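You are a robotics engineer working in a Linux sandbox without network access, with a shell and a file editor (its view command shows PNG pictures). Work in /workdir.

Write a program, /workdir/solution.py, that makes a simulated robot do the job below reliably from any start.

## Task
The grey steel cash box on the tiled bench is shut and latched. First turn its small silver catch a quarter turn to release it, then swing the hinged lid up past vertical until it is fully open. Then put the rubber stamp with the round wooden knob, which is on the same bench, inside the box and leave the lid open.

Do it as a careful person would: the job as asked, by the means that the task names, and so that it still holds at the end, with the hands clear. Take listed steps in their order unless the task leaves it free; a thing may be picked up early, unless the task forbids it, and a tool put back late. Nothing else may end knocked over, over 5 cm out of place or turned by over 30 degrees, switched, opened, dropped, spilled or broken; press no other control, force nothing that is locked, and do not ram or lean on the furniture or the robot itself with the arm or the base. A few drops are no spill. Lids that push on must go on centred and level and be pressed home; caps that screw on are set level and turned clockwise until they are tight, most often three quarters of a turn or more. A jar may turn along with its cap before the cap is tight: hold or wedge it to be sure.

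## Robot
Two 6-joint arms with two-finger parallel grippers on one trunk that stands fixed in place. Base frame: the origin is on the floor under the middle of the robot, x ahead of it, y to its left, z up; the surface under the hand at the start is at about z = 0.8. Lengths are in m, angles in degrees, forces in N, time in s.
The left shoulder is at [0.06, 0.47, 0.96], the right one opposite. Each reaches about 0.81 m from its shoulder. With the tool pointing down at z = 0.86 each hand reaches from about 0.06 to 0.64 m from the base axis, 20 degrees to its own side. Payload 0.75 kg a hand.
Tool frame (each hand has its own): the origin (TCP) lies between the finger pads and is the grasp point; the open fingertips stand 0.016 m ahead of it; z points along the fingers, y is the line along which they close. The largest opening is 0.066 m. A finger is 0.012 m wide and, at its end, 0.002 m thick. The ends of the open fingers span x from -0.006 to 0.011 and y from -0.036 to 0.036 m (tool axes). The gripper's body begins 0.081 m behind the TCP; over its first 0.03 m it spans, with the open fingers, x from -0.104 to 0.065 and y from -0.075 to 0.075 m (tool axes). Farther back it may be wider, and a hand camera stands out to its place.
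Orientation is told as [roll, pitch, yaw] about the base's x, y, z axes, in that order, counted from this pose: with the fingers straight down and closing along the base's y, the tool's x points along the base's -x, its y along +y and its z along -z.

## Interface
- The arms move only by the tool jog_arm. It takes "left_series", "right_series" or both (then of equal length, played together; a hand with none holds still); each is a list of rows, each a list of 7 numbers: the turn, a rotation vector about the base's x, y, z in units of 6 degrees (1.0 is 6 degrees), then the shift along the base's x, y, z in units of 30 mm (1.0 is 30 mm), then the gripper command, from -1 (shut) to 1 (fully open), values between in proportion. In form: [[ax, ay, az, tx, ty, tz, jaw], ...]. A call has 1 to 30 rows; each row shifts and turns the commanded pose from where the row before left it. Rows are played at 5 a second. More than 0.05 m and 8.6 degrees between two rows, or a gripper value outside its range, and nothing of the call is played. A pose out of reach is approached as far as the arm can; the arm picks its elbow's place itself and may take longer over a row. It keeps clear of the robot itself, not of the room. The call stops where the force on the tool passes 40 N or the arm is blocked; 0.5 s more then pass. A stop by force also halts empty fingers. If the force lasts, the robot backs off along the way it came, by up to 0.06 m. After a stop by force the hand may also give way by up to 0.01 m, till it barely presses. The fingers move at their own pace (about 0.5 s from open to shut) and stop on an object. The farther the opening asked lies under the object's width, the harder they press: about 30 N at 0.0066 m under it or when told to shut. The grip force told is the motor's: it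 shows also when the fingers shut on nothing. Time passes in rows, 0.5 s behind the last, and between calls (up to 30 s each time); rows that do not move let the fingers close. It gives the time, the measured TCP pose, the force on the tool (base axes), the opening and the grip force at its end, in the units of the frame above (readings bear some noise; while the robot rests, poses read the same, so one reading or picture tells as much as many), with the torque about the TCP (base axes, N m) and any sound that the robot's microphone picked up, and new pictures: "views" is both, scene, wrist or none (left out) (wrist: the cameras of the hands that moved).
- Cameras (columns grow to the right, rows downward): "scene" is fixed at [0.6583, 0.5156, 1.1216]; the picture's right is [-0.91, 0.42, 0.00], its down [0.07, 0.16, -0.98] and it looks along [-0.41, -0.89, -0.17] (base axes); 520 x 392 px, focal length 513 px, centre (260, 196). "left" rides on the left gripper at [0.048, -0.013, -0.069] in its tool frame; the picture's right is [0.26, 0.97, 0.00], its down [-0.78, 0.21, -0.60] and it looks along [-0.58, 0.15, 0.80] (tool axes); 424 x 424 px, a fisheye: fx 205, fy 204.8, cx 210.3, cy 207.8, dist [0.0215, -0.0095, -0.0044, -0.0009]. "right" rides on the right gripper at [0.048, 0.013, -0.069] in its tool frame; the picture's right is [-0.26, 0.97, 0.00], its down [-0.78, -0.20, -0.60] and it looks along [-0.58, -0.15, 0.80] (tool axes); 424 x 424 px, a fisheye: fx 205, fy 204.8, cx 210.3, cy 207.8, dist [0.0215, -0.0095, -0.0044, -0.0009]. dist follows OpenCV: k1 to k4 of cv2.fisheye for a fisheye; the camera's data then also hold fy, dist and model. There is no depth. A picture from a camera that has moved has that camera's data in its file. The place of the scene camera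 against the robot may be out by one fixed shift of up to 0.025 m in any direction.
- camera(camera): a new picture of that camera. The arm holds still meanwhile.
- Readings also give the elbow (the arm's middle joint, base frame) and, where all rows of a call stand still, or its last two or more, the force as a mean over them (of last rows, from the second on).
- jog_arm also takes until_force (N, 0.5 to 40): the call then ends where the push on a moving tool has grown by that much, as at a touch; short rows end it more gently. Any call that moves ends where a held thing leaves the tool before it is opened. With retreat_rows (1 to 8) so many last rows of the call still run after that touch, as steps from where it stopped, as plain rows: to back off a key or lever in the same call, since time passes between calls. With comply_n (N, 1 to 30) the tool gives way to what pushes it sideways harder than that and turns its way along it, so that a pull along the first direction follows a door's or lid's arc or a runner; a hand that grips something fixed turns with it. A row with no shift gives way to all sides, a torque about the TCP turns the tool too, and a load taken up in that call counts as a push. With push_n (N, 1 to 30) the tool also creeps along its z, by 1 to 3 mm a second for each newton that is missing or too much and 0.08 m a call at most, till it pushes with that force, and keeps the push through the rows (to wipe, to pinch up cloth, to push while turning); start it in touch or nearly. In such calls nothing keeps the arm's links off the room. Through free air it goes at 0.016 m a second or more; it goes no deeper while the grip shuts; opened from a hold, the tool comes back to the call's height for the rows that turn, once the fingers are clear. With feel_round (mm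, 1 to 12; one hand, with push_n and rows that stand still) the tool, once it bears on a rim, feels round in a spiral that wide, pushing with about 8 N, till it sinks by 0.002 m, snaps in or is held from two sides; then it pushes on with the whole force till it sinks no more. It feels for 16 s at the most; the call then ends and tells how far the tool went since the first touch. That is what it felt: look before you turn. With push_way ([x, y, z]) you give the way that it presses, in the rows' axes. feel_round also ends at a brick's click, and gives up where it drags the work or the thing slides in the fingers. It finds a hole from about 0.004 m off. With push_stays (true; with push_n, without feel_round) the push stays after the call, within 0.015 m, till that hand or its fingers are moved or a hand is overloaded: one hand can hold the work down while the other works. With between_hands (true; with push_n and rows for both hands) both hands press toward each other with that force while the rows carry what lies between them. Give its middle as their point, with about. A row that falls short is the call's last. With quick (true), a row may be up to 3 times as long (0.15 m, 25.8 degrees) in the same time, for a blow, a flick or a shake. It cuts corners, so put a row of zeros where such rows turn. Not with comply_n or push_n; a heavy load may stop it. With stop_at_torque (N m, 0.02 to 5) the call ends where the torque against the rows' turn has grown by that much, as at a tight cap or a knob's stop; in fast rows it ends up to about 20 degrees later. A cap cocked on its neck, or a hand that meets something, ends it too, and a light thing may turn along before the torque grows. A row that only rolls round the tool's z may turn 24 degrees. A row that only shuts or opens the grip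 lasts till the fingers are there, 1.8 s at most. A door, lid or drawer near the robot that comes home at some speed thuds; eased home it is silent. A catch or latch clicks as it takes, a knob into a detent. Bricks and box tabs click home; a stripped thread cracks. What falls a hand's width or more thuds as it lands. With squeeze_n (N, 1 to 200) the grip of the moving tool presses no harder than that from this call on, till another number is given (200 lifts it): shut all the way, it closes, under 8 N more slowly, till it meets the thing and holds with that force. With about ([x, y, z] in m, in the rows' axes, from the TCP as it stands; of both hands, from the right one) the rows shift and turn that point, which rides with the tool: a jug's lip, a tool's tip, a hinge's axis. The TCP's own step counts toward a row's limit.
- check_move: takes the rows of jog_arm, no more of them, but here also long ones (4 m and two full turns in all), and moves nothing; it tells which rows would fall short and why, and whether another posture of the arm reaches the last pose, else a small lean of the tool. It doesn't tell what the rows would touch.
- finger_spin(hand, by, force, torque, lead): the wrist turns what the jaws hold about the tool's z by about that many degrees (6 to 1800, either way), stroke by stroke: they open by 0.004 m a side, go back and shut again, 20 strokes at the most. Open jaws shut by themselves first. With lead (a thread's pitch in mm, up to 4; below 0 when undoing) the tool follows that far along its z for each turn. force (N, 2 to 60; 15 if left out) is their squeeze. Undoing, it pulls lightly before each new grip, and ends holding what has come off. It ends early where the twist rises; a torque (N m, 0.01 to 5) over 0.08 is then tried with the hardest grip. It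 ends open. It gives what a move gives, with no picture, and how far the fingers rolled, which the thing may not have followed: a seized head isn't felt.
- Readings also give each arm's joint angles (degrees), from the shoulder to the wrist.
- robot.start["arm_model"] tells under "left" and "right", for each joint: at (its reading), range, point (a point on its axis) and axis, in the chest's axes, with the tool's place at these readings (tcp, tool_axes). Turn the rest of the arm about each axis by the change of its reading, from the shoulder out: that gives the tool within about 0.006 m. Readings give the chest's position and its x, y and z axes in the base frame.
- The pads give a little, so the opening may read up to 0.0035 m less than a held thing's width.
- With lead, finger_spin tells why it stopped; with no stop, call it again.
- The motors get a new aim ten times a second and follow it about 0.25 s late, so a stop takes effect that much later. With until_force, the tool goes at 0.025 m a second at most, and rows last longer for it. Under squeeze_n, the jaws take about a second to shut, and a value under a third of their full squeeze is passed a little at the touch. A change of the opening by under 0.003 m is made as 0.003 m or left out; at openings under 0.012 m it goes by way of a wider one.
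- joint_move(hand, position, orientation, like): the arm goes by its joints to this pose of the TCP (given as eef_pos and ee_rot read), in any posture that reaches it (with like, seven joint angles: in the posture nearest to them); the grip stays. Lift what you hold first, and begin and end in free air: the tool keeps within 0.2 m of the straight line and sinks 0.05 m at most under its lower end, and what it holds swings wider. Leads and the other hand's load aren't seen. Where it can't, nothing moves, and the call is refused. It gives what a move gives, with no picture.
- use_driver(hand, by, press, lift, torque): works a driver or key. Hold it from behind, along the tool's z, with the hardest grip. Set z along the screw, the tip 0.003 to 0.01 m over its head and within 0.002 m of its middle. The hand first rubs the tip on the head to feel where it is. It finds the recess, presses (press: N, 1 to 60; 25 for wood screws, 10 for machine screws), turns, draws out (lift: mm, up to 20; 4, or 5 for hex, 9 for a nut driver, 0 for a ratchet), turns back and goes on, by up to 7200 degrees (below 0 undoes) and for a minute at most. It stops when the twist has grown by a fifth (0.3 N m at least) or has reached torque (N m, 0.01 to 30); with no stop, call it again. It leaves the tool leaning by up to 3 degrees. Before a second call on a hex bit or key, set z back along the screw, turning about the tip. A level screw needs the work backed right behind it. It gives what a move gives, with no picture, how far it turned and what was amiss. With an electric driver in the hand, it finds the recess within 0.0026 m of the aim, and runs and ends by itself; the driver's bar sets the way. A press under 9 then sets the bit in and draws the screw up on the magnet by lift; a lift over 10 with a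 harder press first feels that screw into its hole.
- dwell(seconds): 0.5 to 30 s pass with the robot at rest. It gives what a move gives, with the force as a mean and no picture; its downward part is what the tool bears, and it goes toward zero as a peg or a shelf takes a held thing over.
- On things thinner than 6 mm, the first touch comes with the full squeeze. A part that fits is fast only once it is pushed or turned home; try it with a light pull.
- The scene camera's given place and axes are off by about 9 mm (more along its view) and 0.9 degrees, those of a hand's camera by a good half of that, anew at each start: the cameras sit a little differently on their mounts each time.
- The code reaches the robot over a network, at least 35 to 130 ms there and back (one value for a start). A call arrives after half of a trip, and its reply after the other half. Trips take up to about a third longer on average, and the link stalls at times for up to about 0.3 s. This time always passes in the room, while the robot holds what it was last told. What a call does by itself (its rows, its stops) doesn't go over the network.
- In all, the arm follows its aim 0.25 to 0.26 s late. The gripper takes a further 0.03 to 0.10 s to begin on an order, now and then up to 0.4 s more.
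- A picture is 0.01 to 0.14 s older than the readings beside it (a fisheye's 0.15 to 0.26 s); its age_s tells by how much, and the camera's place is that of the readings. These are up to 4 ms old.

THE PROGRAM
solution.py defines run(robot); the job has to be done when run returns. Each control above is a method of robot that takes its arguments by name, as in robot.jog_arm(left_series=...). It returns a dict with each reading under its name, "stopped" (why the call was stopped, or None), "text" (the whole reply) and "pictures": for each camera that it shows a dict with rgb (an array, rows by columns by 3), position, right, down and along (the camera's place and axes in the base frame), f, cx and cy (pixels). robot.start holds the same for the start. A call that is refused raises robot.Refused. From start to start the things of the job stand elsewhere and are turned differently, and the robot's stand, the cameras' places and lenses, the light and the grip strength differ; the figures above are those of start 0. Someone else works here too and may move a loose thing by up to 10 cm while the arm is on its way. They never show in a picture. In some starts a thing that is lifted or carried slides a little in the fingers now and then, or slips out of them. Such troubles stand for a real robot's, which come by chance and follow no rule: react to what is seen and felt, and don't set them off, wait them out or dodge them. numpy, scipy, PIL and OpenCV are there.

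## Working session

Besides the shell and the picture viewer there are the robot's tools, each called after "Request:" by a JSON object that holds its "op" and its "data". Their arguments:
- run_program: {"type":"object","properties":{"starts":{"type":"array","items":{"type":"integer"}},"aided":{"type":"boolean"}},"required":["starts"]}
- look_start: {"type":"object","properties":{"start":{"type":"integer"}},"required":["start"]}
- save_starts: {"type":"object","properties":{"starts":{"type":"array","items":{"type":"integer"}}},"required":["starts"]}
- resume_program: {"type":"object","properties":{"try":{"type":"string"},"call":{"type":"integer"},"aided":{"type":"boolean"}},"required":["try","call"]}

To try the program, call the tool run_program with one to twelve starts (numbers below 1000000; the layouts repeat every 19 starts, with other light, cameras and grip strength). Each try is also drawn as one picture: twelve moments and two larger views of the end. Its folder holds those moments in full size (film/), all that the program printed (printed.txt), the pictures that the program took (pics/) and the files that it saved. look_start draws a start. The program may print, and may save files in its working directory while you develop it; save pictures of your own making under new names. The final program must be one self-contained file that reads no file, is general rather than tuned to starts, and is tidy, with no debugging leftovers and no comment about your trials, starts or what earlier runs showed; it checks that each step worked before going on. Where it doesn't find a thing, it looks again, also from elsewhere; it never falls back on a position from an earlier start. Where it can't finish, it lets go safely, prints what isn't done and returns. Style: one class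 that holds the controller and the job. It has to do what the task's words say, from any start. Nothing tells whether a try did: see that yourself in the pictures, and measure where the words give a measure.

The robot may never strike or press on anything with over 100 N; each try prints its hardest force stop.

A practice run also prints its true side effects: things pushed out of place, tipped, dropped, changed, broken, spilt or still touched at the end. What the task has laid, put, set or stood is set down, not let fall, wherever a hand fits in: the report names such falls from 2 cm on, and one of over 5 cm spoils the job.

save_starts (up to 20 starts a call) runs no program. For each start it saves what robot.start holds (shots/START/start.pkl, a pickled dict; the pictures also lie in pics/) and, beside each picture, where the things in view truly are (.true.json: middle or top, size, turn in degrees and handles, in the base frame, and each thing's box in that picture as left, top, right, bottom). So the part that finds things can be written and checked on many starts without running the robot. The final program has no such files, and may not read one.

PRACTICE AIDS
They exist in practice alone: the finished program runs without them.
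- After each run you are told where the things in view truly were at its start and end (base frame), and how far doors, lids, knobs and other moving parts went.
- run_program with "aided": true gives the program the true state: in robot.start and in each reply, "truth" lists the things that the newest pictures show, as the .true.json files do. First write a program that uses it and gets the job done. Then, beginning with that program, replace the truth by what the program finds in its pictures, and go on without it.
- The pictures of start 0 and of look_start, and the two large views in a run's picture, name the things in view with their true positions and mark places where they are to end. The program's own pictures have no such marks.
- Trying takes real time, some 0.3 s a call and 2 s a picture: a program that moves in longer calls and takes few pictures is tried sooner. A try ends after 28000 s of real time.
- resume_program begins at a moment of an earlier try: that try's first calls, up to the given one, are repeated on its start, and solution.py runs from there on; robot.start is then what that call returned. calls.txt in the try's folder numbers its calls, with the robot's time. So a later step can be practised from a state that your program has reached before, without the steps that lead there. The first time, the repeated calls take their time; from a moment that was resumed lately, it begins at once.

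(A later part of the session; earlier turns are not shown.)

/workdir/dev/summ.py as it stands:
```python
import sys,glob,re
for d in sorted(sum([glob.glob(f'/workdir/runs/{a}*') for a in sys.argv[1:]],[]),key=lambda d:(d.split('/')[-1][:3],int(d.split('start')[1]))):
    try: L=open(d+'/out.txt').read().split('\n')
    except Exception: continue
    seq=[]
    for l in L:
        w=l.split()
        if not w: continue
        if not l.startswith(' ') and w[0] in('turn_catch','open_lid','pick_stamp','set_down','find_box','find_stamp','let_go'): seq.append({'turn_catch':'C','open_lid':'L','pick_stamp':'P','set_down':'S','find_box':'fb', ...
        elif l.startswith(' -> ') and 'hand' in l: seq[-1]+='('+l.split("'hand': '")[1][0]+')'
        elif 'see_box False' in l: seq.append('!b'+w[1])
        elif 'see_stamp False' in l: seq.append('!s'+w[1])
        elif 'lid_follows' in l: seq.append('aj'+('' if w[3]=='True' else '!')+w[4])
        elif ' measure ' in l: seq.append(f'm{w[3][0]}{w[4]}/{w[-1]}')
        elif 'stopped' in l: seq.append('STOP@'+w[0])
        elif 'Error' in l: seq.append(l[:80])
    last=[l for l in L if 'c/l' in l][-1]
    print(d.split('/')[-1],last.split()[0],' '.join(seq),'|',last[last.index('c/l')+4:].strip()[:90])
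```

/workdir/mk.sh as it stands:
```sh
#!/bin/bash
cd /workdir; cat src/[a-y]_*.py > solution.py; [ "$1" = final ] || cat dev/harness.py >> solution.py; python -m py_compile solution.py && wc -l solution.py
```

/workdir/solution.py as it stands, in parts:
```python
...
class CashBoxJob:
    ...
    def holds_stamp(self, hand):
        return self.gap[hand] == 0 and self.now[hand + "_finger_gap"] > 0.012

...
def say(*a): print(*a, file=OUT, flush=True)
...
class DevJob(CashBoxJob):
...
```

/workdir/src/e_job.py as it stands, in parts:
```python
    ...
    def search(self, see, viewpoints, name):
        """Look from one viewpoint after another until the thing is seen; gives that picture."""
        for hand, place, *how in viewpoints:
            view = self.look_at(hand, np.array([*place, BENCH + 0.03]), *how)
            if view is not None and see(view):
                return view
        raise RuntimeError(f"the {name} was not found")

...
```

```bash
cd /workdir && grep -A14 "pick_stamp" runs/020_start21/out.txt | tail -3 | cut -c1-200; sed -n '/carry_stamp/,$p' runs/020_start21/out.txt | cut -c1-190 | head -30
cat > dev/drop.py <<'EOF'


# ---- dev only: let go of the stamp once, to exercise the recovery
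class DropProxy(Proxy):
    done = False
    def jog_arm(s, **k):
        h = 'left' if 'left_series' in k else 'right'; rows = k[h + '_series']; job = s.job
        if s.done or job.held is None or not job.holds_stamp(h) or len(rows) < 3: return super().jog_arm(**k)
        s.n = getattr(s, 'n', 0) + 1
        if s.n != DROP_CALL: return super().jog_arm(**k)
        s.done = True; cut = max(1, int(len(rows) * DROP_AT))
        say('DROP', cut, len(rows))
        rest = [r[:6] + [0.6] for r in rows[cut:cut + 2]]
        super().jog_arm(**{h + '_series': rows[:cut] + rest + [[0] * 6 + [0.6]]})
        r = dict(super().jog_arm(**{h + '_series': [[0] * 6 + [-1]] * 4})); r['stopped'] = 'left the tool'
        return r
def run(robot):
    try:
        p = DropProxy(robot); p.job = DevJob(p); p.job.run()
    except Exception as e: say(traceback.format_exc()); print('EXC', repr(e))
    finally: pickle.dump(LOG, open('log.pkl', 'wb'))
EOF
cat > mkdrop.sh <<'EOF'
#!/bin/bash
cd /workdir; ./mk.sh; cat dev/drop.py >> solution.py; echo "DROP_CALL, DROP_AT = $1, $2" >> solution.py
EOF
chmod +x mkdrop.sh; ./mkdrop.sh 2 0.4
```

```text
  # 19 see_stamp True [420.8, -237.7, 836.8] 0 0.92 err [1.8, -10.7, -2.2]
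    155.8 r 3  [392.4, -221.3, 910.0] F [1.1, 1.7, 6.4] -0.22 gap 0.0521 0.1 c/l [89.3, 100.0] [0.466, 0.028, 0.834] -140.0 0 st [0.419, -0.227, 0.839] 0  
    156.8 r 2  [395.2, -221.3, 913.5] F [-1.1, -1.2, -9.5] 0.15 gap 0.0521 0.1 c/l [89.3, 100.0] [0.466, 0.028, 0.834] -140.0 0 st [0.419, -0.227, 0.839] 0  
carry_stamp right
    173.0 r 25  [454.0, 18.9, 942.2] F [-16.1, -22.8, -4.4] -0.04 gap 0.0264 33.2 c/l [89.3, 100.0] [0.466, 0.028, 0.834] -140.0 0 st [0.446, 0.019, 0.925] 5  
    174.1 r 3  [456.3, 18.6, 953.9] F [19.2, 25.3, 2.8] -0.1 gap 0.0264 32.9 c/l [89.3, 100.0] [0.466, 0.028, 0.834] -140.0 0 st [0.449, 0.019, 0.936] 3  
   settle [1.1, 1.7, -1.1] [-0.2, -0.5, -0.3]
    174.9 r 1  [456.2, 18.6, 954.0] F [17.7, 23.1, 1.7] -0.08 gap 0.0264 32.9 c/l [89.3, 100.0] [0.466, 0.028, 0.834] -140.0 0 st [0.449, 0.019, 0.937] 3  
  # 23 held 0.88 [3.1, 1.0, -2.7] tilt 2.7
  # 23 see_box True lid 100 [0.81, 0.82, 128] [471.9, 26.1] -142 err [1.9, -5.6] -1.5 arm [-2.4, -2.9, 4.0] [-0.8, -1.4, -0.7] 0.0
    176.8 r 2  [457.6, 15.4, 953.9] F [18.7, 24.8, 2.1] -0.08 gap 0.0264 33.0 c/l [89.3, 100.0] [0.466, 0.028, 0.834] -140.0 0 st [0.451, 0.016, 0.936] 4  
   settle [-0.6, 0.1, 0.9] [0.3, 0.3, 0.5]
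    177.5 r 1  [457.5, 15.3, 953.9] F [19.0, 24.1, 2.2] -0.09 gap 0.0264 32.9 c/l [89.3, 100.0] [0.466, 0.028, 0.834] -140.0 0 st [0.451, 0.016, 0.936] 4  
  # 24 held 0.89 [3.4, 0.6, -2.8] tilt 2.4
  # 24 see_box True lid 100 [0.82, 0.82, 129] [471.9, 26.2] -142 err [1.9, -5.5] -1.5 arm [-2.4, -2.9, 4.0] [-0.9, -1.4, -0.7] 0.0
set_down right
    180.5 r 7  [457.0, 11.4, 884.3] F [2.7, 3.4, 5.7] -0.09 gap 0.0264 32.9 c/l [89.3, 100.0] [0.466, 0.028, 0.834] -140.0 0 st [0.449, 0.012, 0.867] 4  
    181.5 r 2  [455.5, 16.1, 883.3] F [-13.3, -17.0, 0.5] -0.07 gap 0.0264 32.6 c/l [89.3, 100.0] [0.466, 0.028, 0.834] -140.0 0 st [0.448, 0.018, 0.865] 3  
   settle [-1.5, 0.5, -0.8] [-0.0, -0.1, 0.2]
    182.6 r 3  [458.5, 15.0, 859.5] F [4.4, 8.5, 9.0] -0.1 gap 0.0264 32.9 c/l [89.3, 100.0] [0.466, 0.028, 0.834] -140.0 0 st [0.451, 0.016, 0.842] 4  
   settle [1.5, -0.6, 2.4] [0.3, -0.3, 0.1]
    184.6 r 4  [458.8, 15.3, 859.9] F [6.8, 7.8, 1.7] -0.07 gap 0.0524 0.1 c/l [89.3, 100.0] [0.466, 0.028, 0.834] -140.0 0 st [0.448, 0.016, 0.841] 0  
    186.4 r 6  [437.3, -3.1, 911.5] F [15.6, 18.7, -0.8] 0.04 gap 0.0524 0.0 c/l [89.3, 100.0] [0.466, 0.028, 0.834] -140.0 0 st [0.448, 0.016, 0.841] 0  
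   settle [0.2, -1.2, -1.6] [-0.7, 0.5, -0.4]
check_lid
    187.6 l 3  [311.9, 379.4, 1053.3] F [-1.8, -1.4, 6.5] 0.01 gap 0.036 0.1 c/l [89.3, 100.0] [0.466, 0.028, 0.834] -140.0 0 st [0.448, 0.016, 0.841] 0  
    191.1 r 15  [393.6, -81.9, 1122.4] F [4.9, 7.7, -2.6] -0.08 gap 0.0524 0.1 c/l [89.3, 100.0] [0.466, 0.028, 0.834] -140.0 0 st [0.448, 0.016, 0.841] 0  
    191.9 r 1  [393.4, -82.2, 1122.6] F [2.5, 5.0, -4.3] -0.05 gap 0.0524 0.1 c/l [89.3, 100.0] [0.466, 0.028, 0.834] -140.0 0 st [0.448, 0.016, 0.841] 0  
  # 25 measure lid 102 0.85 true 100.0
  # 25 see_box True lid 102 [0.92, 0.92, 188] [471.9, 26.0] -142 err [1.9, -5.6] -1.7 arm [-2.0, -2.6, 4.2] [-0.4, -1.6, -1.0] 0.0
  # 25 see_stamp True [452.5, 14.7, 837.7] 0 0.89 err [4.5, -1.3, -3.3]
let_go
    198.0 r 26  [305.4, -382.2, 1072.8] F [6.5, 4.2, 1.5] -0.04 gap 0.0524 0.0 c/l [89.3, 100.0] [0.466, 0.028, 0.834] -140.0 0 st [0.448, 0.016, 0.841] 0  
1440 solution.py
```

Request:
{"op": "run_program", "data": {"starts": [21,22,32,25], "aided": true}}

```text
start 21: the program ran to its end; ended at 254 s after 114 calls; force stops 0; side effects: none; picture: runs/021_start21/film.png
truly, at the start (base frame, m): cash box catch middle [0.45, -0.066, 0.873], turned to -0.0 degrees (shut 0.0, open 90.0); cash box lid middle [0.468, 0.029, 0.865], turned to -0.0 degrees (shut 0.0, open 100.0); rubber stamp middle [0.419, -0.227, 0.839], turned -154.0 degrees; cash box middle [0.465, 0.027, 0.834], turned -142.0 degrees; ink pad middle [0.46, 0.3, 0.808], turned -90.0 degrees
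truly, at the end (base frame, m): cash box catch middle [0.444, -0.066, 0.873], turned to 90.0 degrees (shut 0.0, open 90.0); cash box lid middle [0.537, 0.093, 0.94], turned to 100.0 degrees (shut 0.0, open 100.0); rubber stamp middle [0.126, -0.161, 0.061], turned -85.0 degrees; cash box middle [0.464, 0.028, 0.834], turned -138.0 degrees; ink pad middle [0.46, 0.3, 0.808], turned -90.0 degrees
truly, parts that move: cash box catch turns from 0 (shut) to 90 (open) degrees: -0 at the start, -0 to 90 on the way, 90 at the end; cash box lid turns from 0 (shut) to 100 (open) degrees: -0 at the start, -0 to 100 on the way, 100 at the end; scale needle turns from -60 (shut) to 410 (open) degrees: -0 at the start, -0 to -0 on the way, -0 at the end; dial scale cradle slides from -2 (shut) to 16 (open) mm: -0 at the start, -0 to -0 on the way, -0 at the end; zero screw turns from -150 (shut) to 150 (open) degrees: 0 at the start, 0 to 0 on the way, 0 at the end
Stopped: the stamp was not found
Not done: set the stamp down in the box

start 22: the program ran to its end; ended at 326 s after 154 calls; force stops 0; side effects: none; picture: runs/021_start22/film.png
truly, at the start (base frame, m): cash box catch middle [0.456, 0.0, 0.873], turned to -0.0 degrees (shut 0.0, open 90.0); cash box lid middle [0.526, 0.068, 0.865], turned to -0.0 degrees (shut 0.0, open 100.0); rubber stamp middle [0.385, -0.108, 0.839], turned -39.0 degrees; cash box middle [0.523, 0.068, 0.834], turned -177.0 degrees; ink pad middle [0.41, 0.3, 0.808], turned -90.0 degrees
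truly, at the end (base frame, m): cash box catch middle [0.384, -0.006, 0.873], turned to 90.0 degrees (shut 0.0, open 90.0); cash box lid middle [0.554, 0.065, 0.94], turned to 100.0 degrees (shut 0.0, open 100.0); rubber stamp middle [0.45, 0.083, 0.818], turned -95.0 degrees; cash box middle [0.456, 0.057, 0.834], turned -175.0 degrees; ink pad middle [0.41, 0.3, 0.808], turned -90.0 degrees
truly, parts that move: cash box catch turns from 0 (shut) to 90 (open) degrees: -0 at the start, -0 to 90 on the way, 90 at the end; cash box lid turns from 0 (shut) to 100 (open) degrees: -0 at the start, -0 to 100 on the way, 100 at the end; scale needle turns from -60 (shut) to 410 (open) degrees: -0 at the start, -0 to -0 on the way, -0 at the end; dial scale cradle slides from -2 (shut) to 16 (open) mm: -0 at the start, -0 to -0 on the way, -0 at the end; zero screw turns from -150 (shut) to 150 (open) degrees: 0 at the start, 0 to 0 on the way, 0 at the end

start 32: the program ran to its end; ended at 160 s after 84 calls; force stops 0; side effects: stamp was dropped, not set down; rubber stamp was let fall 7 cm into its place; picture: runs/021_start32/film.png
truly, at the start (base frame, m): cash box catch middle [0.449, -0.075, 0.873], turned to -0.0 degrees (shut 0.0, open 90.0); cash box lid middle [0.415, 0.017, 0.865], turned to -0.0 degrees (shut 0.0, open 100.0); rubber stamp middle [0.589, -0.242, 0.839], turned -1.0 degrees; cash box middle [0.414, 0.013, 0.834], turned -110.0 degrees; ink pad middle [0.46, 0.3, 0.808], turned -90.0 degrees
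truly, at the end (base frame, m): cash box catch middle [0.443, -0.072, 0.873], turned to 90.0 degrees (shut 0.0, open 90.0); cash box lid middle [0.441, 0.113, 0.94], turned to 100.0 degrees (shut 0.0, open 100.0); rubber stamp middle [0.638, -0.068, 0.822], turned -126.0 degrees; cash box middle [0.412, 0.019, 0.834], turned -107.0 degrees; ink pad middle [0.46, 0.3, 0.808], turned -90.0 degrees
truly, parts that move: cash box catch turns from 0 (shut) to 90 (open) degrees: -0 at the start, -0 to 90 on the way, 90 at the end; cash box lid turns from 0 (shut) to 100 (open) degrees: -0 at the start, -0 to 100 on the way, 100 at the end
Stopped: the stamp is out of reach
Not done: set the stamp down in the box

start 25: the program ran to its end; ended at 246 s after 118 calls; force stops 0; side effects: none; picture: runs/021_start25/film.png
truly, at the start (base frame, m): cash box catch middle [0.436, 0.057, 0.873], turned to -0.0 degrees (shut 0.0, open 90.0); cash box lid middle [0.517, 0.111, 0.865], turned to -0.0 degrees (shut 0.0, open 100.0); rubber stamp middle [0.463, -0.145, 0.839], turned -103.0 degrees; cash box middle [0.514, 0.112, 0.834], turned 172.0 degrees; ink pad middle [0.41, 0.35, 0.808], turned -90.0 degrees
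truly, at the end (base frame, m): cash box catch middle [0.407, 0.105, 0.873], turned to 90.0 degrees (shut 0.0, open 90.0); cash box lid middle [0.584, 0.155, 0.94], turned to 100.0 degrees (shut 0.0, open 100.0); rubber stamp middle [0.488, 0.157, 0.841], turned -66.0 degrees; cash box middle [0.487, 0.159, 0.834], turned 178.0 degrees; ink pad middle [0.41, 0.35, 0.808], turned -90.0 degrees
truly, parts that move: cash box catch turns from 0 (shut) to 90 (open) degrees: -0 at the start, -0 to 90 on the way, 90 at the end; cash box lid turns from 0 (shut) to 100 (open) degrees: -0 at the start, -0 to 100 on the way, 100 at the end; scale needle turns from -60 (shut) to 410 (open) degrees: -0 at the start, -0 to -0 on the way, -0 at the end; dial scale cradle slides from -2 (shut) to 16 (open) mm: -0 at the start, -0 to -0 on the way, -0 at the end; zero screw turns from -150 (shut) to 150 (open) degrees: 0 at the start, 0 to 0 on the way, 0 at the end
```

```bash
cd /workdir && python dev/summ.py 021; for s in 21 22 32 25; do echo == $s; sed -n '/^DROP/,$p' runs/021_start$s/out.txt | grep -v "settle" | sed -E 's/F \[[^]]*\] [-0-9.]+ //; s/c\/l.* st /st /' | cut -c1-170 | head -12; done
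```

```text
021_start21 254.4 fs fb C(r) mc90/90.0 L(l) aj0.79 ml102/100.0(r) P S fs !s24 !s25 !s26 !s27 !s28 !s29 !s30 !s31 LETGO | [90.0, 100.0] [0.464, 0.028, 0.834] -138.0 0 st [0.126, -0.161, 0.061] 89
021_start22 325.9 fs fb C(r) fb C(r) mc90/90.0 L(l) aj0.73 ml100/100.0(l) P S fs(r) P S fs(l) P S ml100/100.0 LETGO | [90.0, 100.0] [0.456, 0.057, 0.834] -175.0 0 st [0.45, 0.083, 0.818] 89
021_start25 245.9 fs fb C(l) mc90/90.0 L(l) fb L(l) aj0.71 ml102/100.0(r) P S fs(l) P S ml102/100.0 LETGO | [90.0, 100.0] [0.487, 0.159, 0.834] 178.0 0 st [0.488, 0.157, 0.841] 0
021_start32 159.8 fs fb C(r) mc90/90.0 L(r) aj0.83 ml100/100.0(r) P S fs LETGO | [90.0, 100.0] [0.412, 0.019, 0.834] -107.0 0 st [0.638, -0.068, 0.822] 108
== 21
DROP 9 24
    166.6 r 12  [483.1, -97.3, 966.9] gap 0.0533 0.1 st [0.284, -0.223, 0.833] 62  
    168.3 r 4  [483.0, -95.9, 967.2] gap 0.0 25.1 st [0.126, -0.161, 0.061] 89  ['heard: thud']
    169.1 r 1  [483.0, -96.0, 967.0] gap 0.0 25.4 st [0.126, -0.161, 0.061] 89  
set_down right
    170.9 r 4  [482.9, -96.3, 966.3] gap 0.0521 0.0 st [0.126, -0.161, 0.061] 89  
    172.7 r 6  [454.6, -101.1, 1011.8] gap 0.0521 0.1 st [0.126, -0.161, 0.061] 89  
find_stamp right
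    175.1 r 9  [450.3, -139.8, 1071.7] gap 0.0521 0.0 st [0.126, -0.161, 0.061] 89  
    175.8 r 1  [450.3, -139.9, 1072.1] gap 0.0521 0.0 st [0.126, -0.161, 0.061] 89  
  # 24 see_stamp False
    182.3 r 29  [304.5, -382.4, 1070.7] gap 0.0521 0.1 st [0.126, -0.161, 0.061] 89  
== 22
DROP 7 18
    190.4 l 10  [396.9, -83.0, 998.6] gap 0.053 0.1 st [0.434, -0.291, 0.816] 89  ['heard: thud']
    192.0 l 4  [397.5, -82.6, 998.6] gap 0.0 20.6 st [0.434, -0.291, 0.816] 89  
    192.7 l 1  [397.5, -82.5, 998.9] gap 0.0 20.9 st [0.434, -0.291, 0.816] 89  
set_down left
    194.6 l 4  [397.1, -82.7, 999.5] gap 0.0516 0.1 st [0.434, -0.291, 0.816] 89  
    196.1 l 5  [381.3, -52.1, 1061.9] gap 0.0516 0.1 st [0.434, -0.291, 0.816] 89  
    197.2 l 3  [380.7, -49.8, 1050.1] gap 0.0516 0.0 st [0.434, -0.291, 0.816] 89  
find_stamp left
    199.6 l 9  [356.7, 18.3, 1069.7] gap 0.0516 0.1 st [0.434, -0.291, 0.816] 89  
    200.4 l 1  [356.7, 18.5, 1069.7] gap 0.0516 0.1 st [0.434, -0.291, 0.816] 89  
  # 26 see_stamp True [440.6, -262.5, 811.5] 1 0.69 err [6.6, 28.5, -4.5]
== 32
DROP 7 18
    142.2 r 10  [531.8, -89.3, 959.7] gap 0.0529 0.1 st [0.637, -0.071, 0.824] 106  ['heard: thud']
    143.8 r 4  [531.3, -88.9, 959.7] gap 0.0 25.8 st [0.638, -0.068, 0.822] 108  
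    144.5 r 1  [531.4, -88.8, 959.8] gap 0.0 24.6 st [0.638, -0.068, 0.822] 108  
set_down right
    146.3 r 4  [531.3, -88.6, 960.0] gap 0.0518 0.1 st [0.638, -0.068, 0.822] 108  
    148.1 r 6  [509.9, -97.0, 1007.1] gap 0.0518 0.0 st [0.638, -0.068, 0.822] 108  
find_stamp right
    149.4 l 4  [303.8, 383.6, 1066.9] gap 0.0655 0.1 st [0.638, -0.068, 0.822] 108  
    151.2 r 6  [491.6, -140.7, 1072.0] gap 0.0518 0.2 st [0.638, -0.068, 0.822] 108  
    151.9 r 1  [491.6, -140.7, 1072.4] gap 0.0518 0.1 st [0.638, -0.068, 0.822] 108  
  # 25 see_stamp True [641.9, -74.0, 820.5] 2 0.83 err [3.9, -6.0, -1.5]
== 25
DROP 12 30
    169.2 r 15  [381.7, -71.2, 929.3] gap 0.0528 0.0 st [0.367, -0.124, 0.839] 1  
    171.1 r 4  [381.4, -70.9, 928.5] gap 0.0 25.7 st [0.367, -0.124, 0.839] 0  
    172.9 r 4  [380.9, -70.8, 928.0] gap 0.0518 0.0 st [0.367, -0.124, 0.839] 0  
    174.5 r 5  [382.3, -69.1, 976.0] gap 0.0518 0.0 st [0.367, -0.124, 0.839] 0  
    175.5 r 2  [382.3, -69.3, 984.4] gap 0.0518 0.1 st [0.367, -0.124, 0.839] 0  
find_stamp right
    179.8 r 18  [355.4, -120.2, 1078.0] gap 0.0518 0.1 st [0.367, -0.124, 0.839] 0  
    181.0 r 3  [356.5, -125.0, 1072.9] gap 0.0518 0.0 st [0.367, -0.124, 0.839] 0  
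    181.8 r 1  [356.4, -125.2, 1072.8] gap 0.0518 0.1 st [0.367, -0.124, 0.839] 0  
  # 25 see_stamp True [370.2, -108.5, 837.6] 0 0.89 err [3.2, 15.5, -1.4]
plan_pick
```

View /workdir/runs/021_start22/film.png

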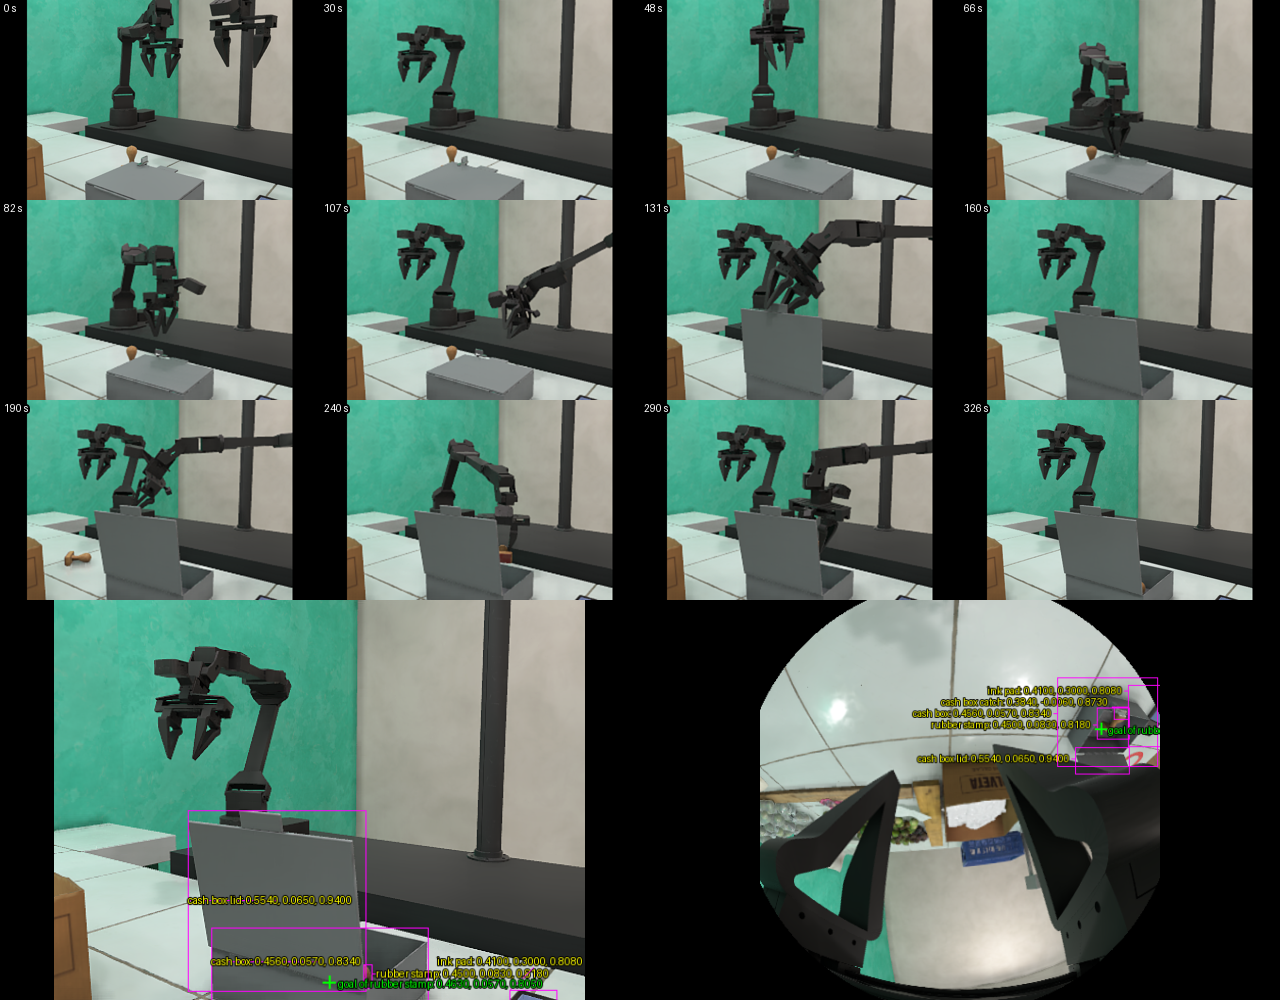

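```bash
cd /workdir && cat > dev/gaps.py <<'EOF'
import glob,re,sys
for d in sorted(glob.glob('/workdir/runs/0*')):
    if d.split('/')[-1][:3] < sys.argv[1]: continue
    try: L=open(d+'/out.txt').read().split('\n')
    except Exception: continue
    seqs=[];cur=[]
    for l in L:
        m=re.search(r'^\s+([\d.]+) [lr] (\d+) .*?\[([-\d.]+), ([-\d.]+), ([-\d.]+)\] F.* gap ([\d.]+) ([\d.]+)',l)
        if not m: continue
        g,f=float(m[6]),float(m[7])
        if f>15 and g>0.015: cur.append((round(g*1000,1),round(float(m[5])),f))
        elif cur: seqs.append(cur);cur=[]
    for c in seqs: print(d.split('/')[-1],'gap',c[0][0],min(x[0] for x in c),max(x[0] for x in c),'z',max(x[1] for x in c),'f',c[0][2])
EOF
python dev/gaps.py 010
```

```text
012_start0 gap 27.3 27.3 27.3 z 1111 f 30.4
013_start1 gap 27.5 27.4 27.5 z 1136 f 33.2
013_start3 gap 28.2 28.2 28.2 z 966 f 32.9
013_start6 gap 25.2 25.2 25.5 z 965 f 32.9
014_start2 gap 27.3 27.3 27.8 z 959 f 33.3
014_start4 gap 29.4 28.7 29.4 z 960 f 26.4
014_start5 gap 26.6 26.6 26.6 z 961 f 32.8
014_start7 gap 28.4 28.3 28.4 z 960 f 25.9
014_start8 gap 27.5 27.3 27.5 z 959 f 26.1
014_start9 gap 27.6 27.6 27.6 z 912 f 33.1
014_start9 gap 28.2 28.2 28.2 z 960 f 32.7
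015_start11 gap 28.1 28.1 28.1 z 968 f 33.2
015_start12 gap 28.6 28.6 28.6 z 961 f 33.2
015_start13 gap 28.1 28.1 28.1 z 962 f 32.7
015_start14 gap 26.6 26.3 26.6 z 1079 f 32.4
015_start15 gap 28.8 28.4 28.8 z 1089 f 23.0
015_start16 gap 27.0 27.0 27.0 z 957 f 33.1
015_start18 gap 28.1 28.1 28.1 z 913 f 33.6
015_start18 gap 27.4 27.4 27.4 z 958 f 32.7
019_start10 gap 28.6 28.4 28.6 z 957 f 32.6
019_start16 gap 27.3 27.0 27.3 z 962 f 32.8
019_start17 gap 27.5 27.5 27.5 z 909 f 32.8
019_start17 gap 28.1 27.9 28.1 z 962 f 33.6
019_start18 gap 28.1 28.1 28.1 z 918 f 32.3
019_start18 gap 27.7 27.7 27.7 z 958 f 33.4
019_start9 gap 26.2 25.6 26.2 z 959 f 33.0
020_start13 gap 27.9 27.7 27.9 z 955 f 32.8
020_start21 gap 26.4 26.4 26.4 z 954 f 33.4
020_start22 gap 27.8 27.8 27.8 z 963 f 29.9
020_start23 gap 27.8 27.8 27.8 z 962 f 33.1
020_start24 gap 28.2 27.9 28.2 z 915 f 30.2
020_start24 gap 28.2 28.2 28.2 z 962 f 30.4
020_start32 gap 28.1 28.1 28.1 z 955 f 33.5
021_start21 gap 27.3 27.3 27.3 z 909 f 33.4
021_start22 gap 28.0 28.0 28.0 z 910 f 30.1
021_start22 gap 29.8 29.8 29.8 z 876 f 30.0
021_start22 gap 30.0 29.8 30.0 z 927 f 30.4
021_start25 gap 26.6 26.6 26.6 z 909 f 32.9
021_start25 gap 27.3 27.3 27.3 z 964 f 32.9
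021_start32 gap 27.8 27.8 27.8 z 911 f 32.9
```

```bash
cd /workdir && sed -n '/^DROP/,$p' runs/021_start22/out.txt | grep -v "settle" | sed -E 's/F \[[^]]*\] [-0-9.]+ //; s/c\/l.* st /st /' | cut -c1-170 | sed -n '12,200p' | grep -vE "^ +[0-9.]+ [lr] [1-3] "
```

```text
  # 26 see_stamp True [440.6, -262.5, 811.5] 1 0.69 err [6.6, 28.5, -4.5]
plan_pick
 -> {'hand': 'right', 'kind': ('right', 0, 1, np.float64(318.8508784005952))} 4.4
pick_stamp
    210.9 l 27  [302.5, 382.6, 1071.2] gap 0.0516 0.1 st [0.434, -0.291, 0.816] 89  
    217.4 r 30  [424.1, -243.7, 902.8] gap 0.0518 0.0 st [0.434, -0.291, 0.816] 89  
  # 27 see_stamp True [432.3, -294.7, 812.2] 1 0.95 err [-1.7, -3.7, -3.8]
    221.4 r 4  [419.1, -273.2, 914.5] gap 0.0518 0.0 st [0.434, -0.291, 0.816] 89  
  # 28 see_stamp True [432.5, -294.0, 813.4] 1 0.95 err [-1.5, -3.0, -2.6]
    223.7 r 4  [418.3, -275.3, 884.5] gap 0.0518 0.0 st [0.434, -0.291, 0.816] 89  
  # 29 see_stamp True [432.7, -294.3, 814.1] 1 0.96 err [-1.3, -3.3, -1.9]
  # 30 see_stamp True [432.6, -295.0, 813.5] 1 0.96 err [-1.4, -4.0, -2.5]
    229.0 r 4  [417.6, -275.2, 823.1] gap 0.0518 0.1 st [0.434, -0.291, 0.816] 89  
    230.6 r 4  [417.8, -275.2, 822.9] gap 0.0298 30.0 st [0.434, -0.292, 0.816] 89  
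    232.3 r 6  [420.2, -274.1, 875.6] gap 0.0298 29.6 st [0.437, -0.291, 0.868] 90  
  # 31 held 0.95 [-1.9, 0.2, 6.6] tilt 87.7
carry_stamp right
set_down right
    239.5 r 27  [283.6, 0.3, 868.9] gap 0.0298 30.2 st [0.305, 0.012, 0.858] 87  
    243.4 r 4  [282.1, 2.1, 824.6] gap 0.0518 0.0 st [0.304, 0.014, 0.816] 89  
    245.2 r 6  [283.4, 4.6, 886.8] gap 0.0518 0.2 st [0.304, 0.014, 0.816] 89  
find_stamp right
    249.6 r 19  [272.2, -62.0, 1077.0] gap 0.0518 0.0 st [0.304, 0.014, 0.816] 89  
  # 32 see_stamp True [303.8, 15.6, 812.0] 1 0.85 err [-0.2, 1.6, -4.0]
plan_pick
 -> {'hand': 'left', 'kind': ('left', 0, 1, np.float64(-149.68841269059837))} 4.4
pick_stamp
    260.1 r 23  [303.7, -383.1, 1067.0] gap 0.0518 0.0 st [0.304, 0.014, 0.816] 89  
    266.7 l 30  [333.4, 67.8, 962.5] gap 0.0516 0.0 st [0.304, 0.014, 0.816] 89  
    268.8 l 8  [287.2, -0.6, 900.3] gap 0.0516 0.1 st [0.304, 0.014, 0.816] 89  
    270.2 l 4  [283.7, -2.2, 915.9] gap 0.0516 0.1 st [0.304, 0.014, 0.816] 89  
  # 33 see_stamp True [308.8, 22.6, 814.8] 1 0.87 err [4.8, 8.6, -1.2]
  # 34 see_stamp True [308.8, 22.6, 814.7] 1 0.83 err [4.8, 8.6, -1.3]
    275.3 l 4  [287.8, 8.5, 886.9] gap 0.0516 0.0 st [0.304, 0.014, 0.816] 89  
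  # 35 see_stamp True [308.3, 21.1, 814.7] 1 0.83 err [4.3, 7.1, -1.3]
  # 36 see_stamp True [307.8, 20.1, 814.7] 1 0.82 err [3.8, 6.1, -1.3]
    279.9 l 5  [287.6, 7.6, 824.9] gap 0.0516 0.1 st [0.304, 0.014, 0.816] 89  
    283.4 l 4  [285.0, 4.2, 823.8] gap 0.03 30.4 st [0.304, 0.015, 0.816] 89  
    285.1 l 6  [286.8, 2.1, 875.0] gap 0.03 29.9 st [0.305, 0.013, 0.867] 89  
  # 37 held 0.81 [2.1, -1.0, 2.5] tilt 82.0
carry_stamp left
    290.4 l 18  [427.8, 74.0, 921.5] gap 0.03 29.7 st [0.447, 0.073, 0.914] 89  
  # 38 held 0.81 [2.2, -1.0, 1.5] tilt 80.3
  # 38 see_box True lid 100 [0.87, 0.9, 41] [464.5, 53.9] -175 err [2.5, -3.3] 0.0 arm [0.1, 3.1, 1.9] [-4.2, 1.6, -1.2] 0.0
  # 39 held 0.82 [2.5, -1.2, 0.4] tilt 76.8
  # 39 see_box True lid 100 [0.9, 0.9, 40] [464.2, 54.2] -175 err [2.2, -2.9] 0.2 arm [0.1, 2.8, 1.7] [-3.9, 2.0, -1.3] 0.0
set_down left
    297.1 l 6  [428.4, 80.9, 853.0] gap 0.03 30.6 st [0.448, 0.082, 0.845] 90  
    299.8 l 4  [428.7, 80.2, 826.4] gap 0.052 0.0 st [0.45, 0.083, 0.818] 89  
    301.8 l 7  [430.9, 77.2, 889.6] gap 0.052 0.0 st [0.45, 0.083, 0.818] 89  
check_lid
    308.4 l 30  [370.5, 308.5, 1075.0] gap 0.052 0.0 st [0.45, 0.083, 0.818] 89  
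    311.4 l 12  [306.5, 378.3, 1074.0] gap 0.052 0.0 st [0.45, 0.083, 0.818] 89  
    312.7 l 4  [305.7, 380.5, 1059.6] gap 0.052 0.1 st [0.45, 0.083, 0.818] 89  
    318.7 r 27  [388.4, -70.7, 1108.7] gap 0.0518 0.0 st [0.45, 0.083, 0.818] 89  
  # 40 measure lid 100 0.83 true 100.0
  # 40 see_box True lid 100 [0.87, 0.87, 217] [464.6, 55.1] -175 err [2.6, -2.0] 0.4 arm [-0.8, -4.4, -2.1] [0.6, -0.7, -2.9] 0.0
  # 40 see_stamp True [456.3, 85.3, 812.9] 1 0.88 err [6.3, 2.3, -5.1]
let_go
    325.9 r 27  [304.2, -382.9, 1073.4] gap 0.0518 0.1 st [0.45, 0.083, 0.818] 89  
```

```bash
cd /workdir && cat > dev/moves.py <<'EOF'
import glob,re,sys,numpy as np
for d in sorted(glob.glob('/workdir/runs/0*')):
    if d.split('/')[-1][:3] < sys.argv[1]: continue
    try: L=open(d+'/out.txt').read().split('\n')
    except Exception: continue
    ph='';pb=ps=None;ev=[];held=False
    for l in L:
        if l and not l.startswith(' '): ph=l.split()[0]
        m=re.search(r'^\s+([\d.]+) [lr] .* gap ([\d.]+) ([\d.]+) c/l \[[^]]*\] \[([^]]*)\] .* st \[([^]]*)\]',l)
        if not m: continue
        b=np.array(eval(m[4]));s=np.array(eval(m[5]))
        if pb is not None and np.linalg.norm(b-pb)>0.025: ev.append(f'box{np.linalg.norm(b-pb)*100:.0f}@{ph}')
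        if ps is not None and np.linalg.norm(s-ps)>0.025 and ph not in('carry_stamp','set_down','DROP') and float(m[3])<15: ev.append(f'stamp{np.linalg.norm(s-ps)*100:.0f}@{ph}')
        pb,ps=b,s
    if ev: print(d.split('/')[-1],*ev)
EOF
python dev/moves.py 012; sed -n '/^pick_stamp/,/^find_stamp/p' runs/020_start23/out.txt | grep -v "settle" | sed -E 's/F \[[^]]*\] [-0-9.]+ //; s/c\/l.* st /st /' | cut -c1-170 | head -16
```

```text
013_start1 box5@plan_catch
013_start3 box6@plan_catch
014_start7 box5@plan_catch
015_start11 box6@plan_catch
015_start13 box7@plan_lid
015_start16 box8@plan_lid
019_start13 box5@plan_catch
019_start9 box6@plan_catch box4@plan_catch
021_start22 box7@plan_catch
021_start25 box5@plan_lid
pick_stamp
    130.4 r 24  [338.1, -259.4, 948.2] gap 0.0514 0.2 st [0.405, -0.255, 0.839] 0  
    131.4 r 2  [339.7, -255.2, 934.8] gap 0.0514 0.1 st [0.405, -0.255, 0.839] 0  
    132.3 r 2  [343.2, -256.9, 941.3] gap 0.0514 0.0 st [0.405, -0.255, 0.839] 0  
    133.1 r 1  [343.4, -256.9, 941.6] gap 0.0514 0.0 st [0.405, -0.255, 0.839] 0  
  # 18 see_stamp True [405.4, -266.2, 834.5] 0 0.89 err [0.4, -11.2, -4.5]
    134.6 r 4  [363.9, -281.3, 931.7] gap 0.0514 0.1 st [0.405, -0.255, 0.839] 0  
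    135.5 r 2  [365.2, -282.3, 938.5] gap 0.0514 0.0 st [0.405, -0.255, 0.839] 0  
    136.3 r 1  [365.3, -282.4, 939.1] gap 0.0514 0.1 st [0.405, -0.255, 0.839] 0  
  # 19 see_stamp True [410.4, -263.1, 832.7] 0 0.9 err [5.4, -8.1, -6.3]
    137.4 r 2  [365.1, -282.5, 939.0] gap 0.0514 0.0 st [0.405, -0.255, 0.839] 0  
find_stamp right
pick_stamp
    145.3 r 11  [361.2, -260.2, 932.3] gap 0.0514 0.0 st [0.405, -0.255, 0.839] 0  
    146.4 r 3  [367.0, -254.2, 945.0] gap 0.0514 0.0 st [0.405, -0.255, 0.839] 0  
    147.4 r 2  [363.0, -257.2, 937.3] gap 0.0514 0.0 st [0.405, -0.255, 0.839] 0  
```

```bash
cd /workdir && ./mkdrop.sh 2 0.97
```

```text
1440 solution.py
```

Request:
{"op": "run_program", "data": {"starts": [26,27,29,30], "aided": true}}

```text
start 26: the program ran to its end; ended at 274 s after 143 calls; force stops 0; side effects: stamp was dropped, not set down; rubber stamp was let fall 11 cm into its place; picture: runs/022_start26/film.png
truly, at the start (base frame, m): cash box catch middle [0.401, -0.17, 0.873], turned to -0.0 degrees (shut 0.0, open 90.0); cash box lid middle [0.369, -0.078, 0.865], turned to -0.0 degrees (shut 0.0, open 100.0); rubber stamp middle [0.426, -0.316, 0.839], turned 135.0 degrees; cash box middle [0.368, -0.081, 0.834], turned -112.0 degrees; ink pad middle [0.41, 0.25, 0.808], turned -90.0 degrees
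truly, at the end (base frame, m): cash box catch middle [0.397, -0.224, 0.873], turned to 90.0 degrees (shut 0.0, open 90.0); cash box lid middle [0.413, -0.041, 0.94], turned to 100.0 degrees (shut 0.0, open 100.0); rubber stamp middle [0.337, -0.15, 0.818], turned 108.0 degrees; cash box middle [0.375, -0.131, 0.834], turned -113.0 degrees; ink pad middle [0.41, 0.25, 0.808], turned -90.0 degrees
truly, parts that move: cash box catch turns from 0 (shut) to 90 (open) degrees: -0 at the start, -0 to 90 on the way, 90 at the end; cash box lid turns from 0 (shut) to 100 (open) degrees: -0 at the start, -0 to 100 on the way, 100 at the end
Stopped: the stamp is out of reach
Not done: set the stamp down in the box

start 27: the program ran to its end; ended at 221 s after 116 calls; force stops 0; side effects: rubber stamp was let fall 4 cm into its place; picture: runs/022_start27/film.png
truly, at the start (base frame, m): cash box catch middle [0.384, -0.069, 0.873], turned to -0.0 degrees (shut 0.0, open 90.0); cash box lid middle [0.34, 0.018, 0.865], turned to -0.0 degrees (shut 0.0, open 100.0); rubber stamp middle [0.445, -0.375, 0.839], turned 70.0 degrees; cash box middle [0.339, 0.015, 0.834], turned -104.0 degrees; ink pad middle [0.41, 0.25, 0.808], turned -90.0 degrees
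truly, at the end (base frame, m): cash box catch middle [0.377, -0.07, 0.873], turned to 90.0 degrees (shut 0.0, open 90.0); cash box lid middle [0.362, 0.114, 0.94], turned to 100.0 degrees (shut 0.0, open 100.0); rubber stamp middle [0.335, 0.0, 0.841], turned 57.0 degrees; cash box middle [0.34, 0.019, 0.834], turned -103.0 degrees; ink pad middle [0.41, 0.25, 0.808], turned -90.0 degrees
truly, parts that move: cash box catch turns from 0 (shut) to 90 (open) degrees: -0 at the start, -0 to 90 on the way, 90 at the end; cash box lid turns from 0 (shut) to 100 (open) degrees: -0 at the start, -0 to 100 on the way, 100 at the end

start 29: the program ran to its end; ended at 171 s after 89 calls; force stops 0; side effects: none; picture: runs/022_start29/film.png
truly, at the start (base frame, m): cash box catch middle [0.383, 0.099, 0.873], turned to -0.0 degrees (shut 0.0, open 90.0); cash box lid middle [0.459, 0.037, 0.865], turned to -0.0 degrees (shut 0.0, open 100.0); rubber stamp middle [0.344, -0.166, 0.839], turned 144.0 degrees; cash box middle [0.458, 0.04, 0.834], turned 100.0 degrees; ink pad middle [0.41, 0.35, 0.808], turned -90.0 degrees
truly, at the end (base frame, m): cash box catch middle [0.39, 0.104, 0.873], turned to 90.0 degrees (shut 0.0, open 90.0); cash box lid middle [0.482, -0.056, 0.94], turned to 100.0 degrees (shut 0.0, open 100.0); rubber stamp middle [0.301, -0.096, 0.839], turned -49.0 degrees; cash box middle [0.462, 0.04, 0.834], turned 102.0 degrees; ink pad middle [0.41, 0.35, 0.808], turned -90.0 degrees
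truly, parts that move: cash box catch turns from 0 (shut) to 90 (open) degrees: -0 at the start, -0 to 90 on the way, 90 at the end; cash box lid turns from 0 (shut) to 100 (open) degrees: -0 at the start, -0 to 100 on the way, 100 at the end; scale needle turns from -60 (shut) to 410 (open) degrees: -0 at the start, -0 to -0 on the way, -0 at the end
Stopped: the rows must be a list of 1 to 30 entries
Not done: set the stamp down in the box

start 30: the program ran to its end; ended at 204 s after 105 calls; force stops 0; side effects: none; picture: runs/022_start30/film.png
truly, at the start (base frame, m): cash box catch middle [0.483, -0.052, 0.873], turned to -0.0 degrees (shut 0.0, open 90.0); cash box lid middle [0.499, 0.044, 0.865], turned to -0.0 degrees (shut 0.0, open 100.0); rubber stamp middle [0.475, -0.382, 0.839], turned -153.0 degrees; cash box middle [0.496, 0.042, 0.834], turned -141.0 degrees; ink pad middle [0.46, 0.25, 0.808], turned -90.0 degrees
truly, at the end (base frame, m): cash box catch middle [0.474, -0.048, 0.873], turned to 90.0 degrees (shut 0.0, open 90.0); cash box lid middle [0.565, 0.112, 0.94], turned to 100.0 degrees (shut 0.0, open 100.0); rubber stamp middle [0.317, 0.02, 0.839], turned -92.0 degrees; cash box middle [0.493, 0.046, 0.834], turned -137.0 degrees; ink pad middle [0.46, 0.25, 0.808], turned -90.0 degrees
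truly, parts that move: cash box catch turns from 0 (shut) to 90 (open) degrees: -0 at the start, -0 to 90 on the way, 90 at the end; cash box lid turns from 0 (shut) to 100 (open) degrees: -0 at the start, -0 to 100 on the way, 100 at the end; dial scale cradle slides from -2 (shut) to 16 (open) mm: -0 at the start, -0 to -0 on the way, -0 at the end; zero screw turns from -150 (shut) to 150 (open) degrees: 0 at the start, 0 to 0 on the way, 0 at the end
Stopped: the rows must be a list of 1 to 30 entries
Not done: set the stamp down in the box
```

```bash
cd /workdir && python dev/summ.py 022; for s in 26 27 29 30; do echo == $s; sed -n '/^DROP/,$p' runs/022_start$s/out.txt | grep -v "settle" | sed -E 's/F \[[^]]*\] [-0-9.]+ //; s/c\/l.* st /st /' | cut -c1-170 | grep -vE "^ +[0-9.]+ [lr] [1-3] " | head -24; done
```

```text
022_start26 273.9 fs fb C(r) mc81/80.9 C(r) fb C(r) mc90/90.0 L(r) aj0.69 ml100/100.0(r) P S ml100/100.0 !s31 fs !s32 !s33 !s34(r) P ml100/100.0 !s37 fs LETGO | [90.0, 100.0] [0.375, -0.131, 0.834] -113.0 0 st [0.337, -0.15, 0.818] 89
022_start27 220.6 fs fb C(r) mc90/90.0 L(r) aj0.87 ml100/100.0(r) P S ml100/100.0(r) P S ml100/100.0 LETGO | [90.0, 100.0] [0.34, 0.019, 0.834] -103.0 0 st [0.335, 0.0, 0.841] 0
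022_start29 171.4 fs fb C(l) mc90/90.0 L(l) aj0.79 ml100/100.0(r) P LETGO S | [90.0, 100.0] [0.462, 0.04, 0.834] 102.0 0 st [0.301, -0.096, 0.839] 0
022_start30 204.3 fs fb C(r) mc93/90.0 L(l) aj0.75 ml102/100.0(r) P LETGO S | [90.0, 100.0] [0.493, 0.046, 0.834] -137.0 0 st [0.317, 0.02, 0.839] 0
== 26
DROP 21 22
    206.9 r 23  [377.9, -132.4, 950.4] gap 0.0526 0.1 st [0.337, -0.15, 0.818] 89  ['heard: thud']
    208.7 r 4  [377.9, -132.3, 950.7] gap 0.0 24.7 st [0.337, -0.15, 0.818] 89  
set_down right
    211.3 r 4  [378.0, -131.9, 950.2] gap 0.0519 0.1 st [0.337, -0.15, 0.818] 89  
    212.9 r 5  [381.2, -128.9, 1006.8] gap 0.0519 0.1 st [0.337, -0.15, 0.818] 89  
check_lid
    217.4 r 19  [316.2, -207.4, 1149.5] gap 0.0519 0.1 st [0.337, -0.15, 0.818] 89  
  # 31 measure lid 100 0.91 true 100.0
  # 31 see_box True lid 100 [0.84, 0.85, 195] [378.5, -124.9] -116 err [1.2, 0.7] -3.5 arm [-2.5, 0.0, 0.7] [-2.5, -4.4, 1.9] 0.0
  # 31 see_stamp False
find_stamp right
    220.7 r 7  [335.1, -189.4, 1064.2] gap 0.0519 0.0 st [0.337, -0.15, 0.818] 89  
  # 32 see_stamp False
    225.8 r 17  [303.2, -380.8, 1070.1] gap 0.0519 0.1 st [0.337, -0.15, 0.818] 89  
    232.4 l 30  [356.1, -2.4, 1057.5] gap 0.0659 0.1 st [0.337, -0.15, 0.818] 89  
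    233.8 l 4  [337.1, -42.9, 1042.7] gap 0.0659 0.0 st [0.337, -0.15, 0.818] 89  
    235.2 l 4  [337.5, -39.2, 1062.4] gap 0.0659 0.0 st [0.337, -0.15, 0.818] 89  
  # 33 see_stamp False
    242.7 l 30  [316.7, 364.5, 1082.9] gap 0.0659 0.2 st [0.337, -0.15, 0.818] 89  
    248.8 r 21  [397.2, -273.3, 1110.0] gap 0.0519 0.0 st [0.337, -0.15, 0.818] 89  
  # 34 see_stamp False
    252.7 r 12  [335.3, -146.2, 1094.5] gap 0.0519 0.0 st [0.337, -0.15, 0.818] 89  
  # 35 see_stamp True [328.5, -147.7, 839.7] 0 0.64 err [-8.5, 2.3, 21.7]
== 27
DROP 28 29
    155.7 r 30  [349.8, 21.0, 944.2] gap 0.0529 0.1 st [0.353, 0.019, 0.841] 0  ['heard: thud']
    157.5 r 4  [350.8, 22.6, 944.7] gap 0.0 23.3 st [0.353, 0.019, 0.841] 0  
set_down right
    160.1 r 4  [351.1, 23.0, 942.6] gap 0.0517 0.2 st [0.353, 0.019, 0.841] 0  
    161.9 r 6  [341.4, 18.6, 995.6] gap 0.0517 0.0 st [0.353, 0.019, 0.841] 0  
check_lid
    163.3 l 4  [300.4, 382.2, 1061.4] gap 0.066 0.0 st [0.353, 0.019, 0.841] 0  
    167.3 r 17  [313.7, -60.4, 1147.4] gap 0.0517 0.2 st [0.353, 0.019, 0.841] 0  
  # 23 measure lid 100 0.9 true 100.0
  # 23 see_box True lid 100 [0.79, 0.79, 196] [345.6, 27.2] -105 err [4.0, 2.7] -2.0 arm [0.5, -2.1, 3.4] [0.3, -0.6, 0.9] 0.0
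  # 23 see_stamp True [357.8, 22.3, 839.0] 0 0.97 err [4.8, 3.3, -2.0]
plan_pick
 -> {'hand': 'right', 'kind': ('right', 10, 1, True)} 2.0
pick_stamp
    176.0 r 16  [343.8, 11.3, 936.9] gap 0.0517 0.2 st [0.353, 0.019, 0.841] 0  
  # 24 see_stamp True [356.1, 18.8, 841.1] 0 0.94 err [3.1, -0.2, 0.1]
  # 25 see_stamp True [355.1, 19.1, 841.8] 0 0.94 err [2.1, 0.1, 0.8]
    181.2 r 4  [346.5, 12.7, 923.4] gap 0.0517 0.1 st [0.353, 0.019, 0.841] 0  
  # 26 see_stamp True [355.3, 18.9, 841.7] 0 0.95 err [2.3, -0.1, 0.7]
  # 27 see_stamp True [355.2, 19.2, 841.7] 0 0.95 err [2.2, 0.2, 0.7]
    185.8 r 5  [353.9, 21.4, 859.4] gap 0.0517 0.1 st [0.353, 0.019, 0.841] 0  
    190.4 r 4  [354.8, 21.7, 861.3] gap 0.0279 29.8 st [0.352, 0.018, 0.841] 0  
    192.0 r 5  [355.2, 24.4, 907.2] gap 0.0279 30.3 st [0.353, 0.021, 0.887] 1  
== 29
DROP 29 30
let_go
set_down right
    148.4 r 30  [254.8, -111.2, 941.2] gap 0.0281 32.6 st [0.234, -0.112, 0.927] 39  
    151.2 r 11  [310.6, -99.2, 907.4] gap 0.0281 33.0 st [0.302, -0.099, 0.884] 5  
    152.6 r 4  [310.4, -98.4, 910.4] gap 0.0281 32.9 st [0.302, -0.097, 0.887] 4  
    154.0 r 4  [308.5, -99.0, 885.3] gap 0.0281 32.9 st [0.3, -0.097, 0.862] 4  
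    158.6 r 4  [308.9, -99.9, 849.9] gap 0.0521 0.1 st [0.301, -0.096, 0.839] 0  
    160.6 r 7  [294.4, -70.8, 899.9] gap 0.0521 0.0 st [0.301, -0.096, 0.839] 0  
    167.3 r 30  [333.4, -302.1, 1077.4] gap 0.0521 0.0 st [0.301, -0.096, 0.839] 0  
    170.0 r 11  [305.9, -377.4, 1072.2] gap 0.0521 0.0 st [0.301, -0.096, 0.839] 0  
    171.4 r 4  [306.0, -381.3, 1058.9] gap 0.0521 0.1 st [0.301, -0.096, 0.839] 0  
== 30
DROP 29 30
let_go
set_down right
    186.3 r 30  [324.3, 9.3, 900.0] gap 0.0274 32.9 st [0.329, 0.006, 0.884] 2  
    192.7 r 4  [310.2, 23.2, 856.7] gap 0.0524 0.1 st [0.317, 0.02, 0.839] 0  
    194.4 r 6  [332.2, -5.4, 909.4] gap 0.0524 0.1 st [0.317, 0.02, 0.839] 0  
    201.0 r 30  [334.7, -320.7, 1070.0] gap 0.0524 0.0 st [0.317, 0.02, 0.839] 0  
    202.9 r 7  [306.8, -377.7, 1072.0] gap 0.0524 0.1 st [0.317, 0.02, 0.839] 0  
    204.3 r 4  [305.2, -380.2, 1060.0] gap 0.0524 0.0 st [0.317, 0.02, 0.839] 0  
```

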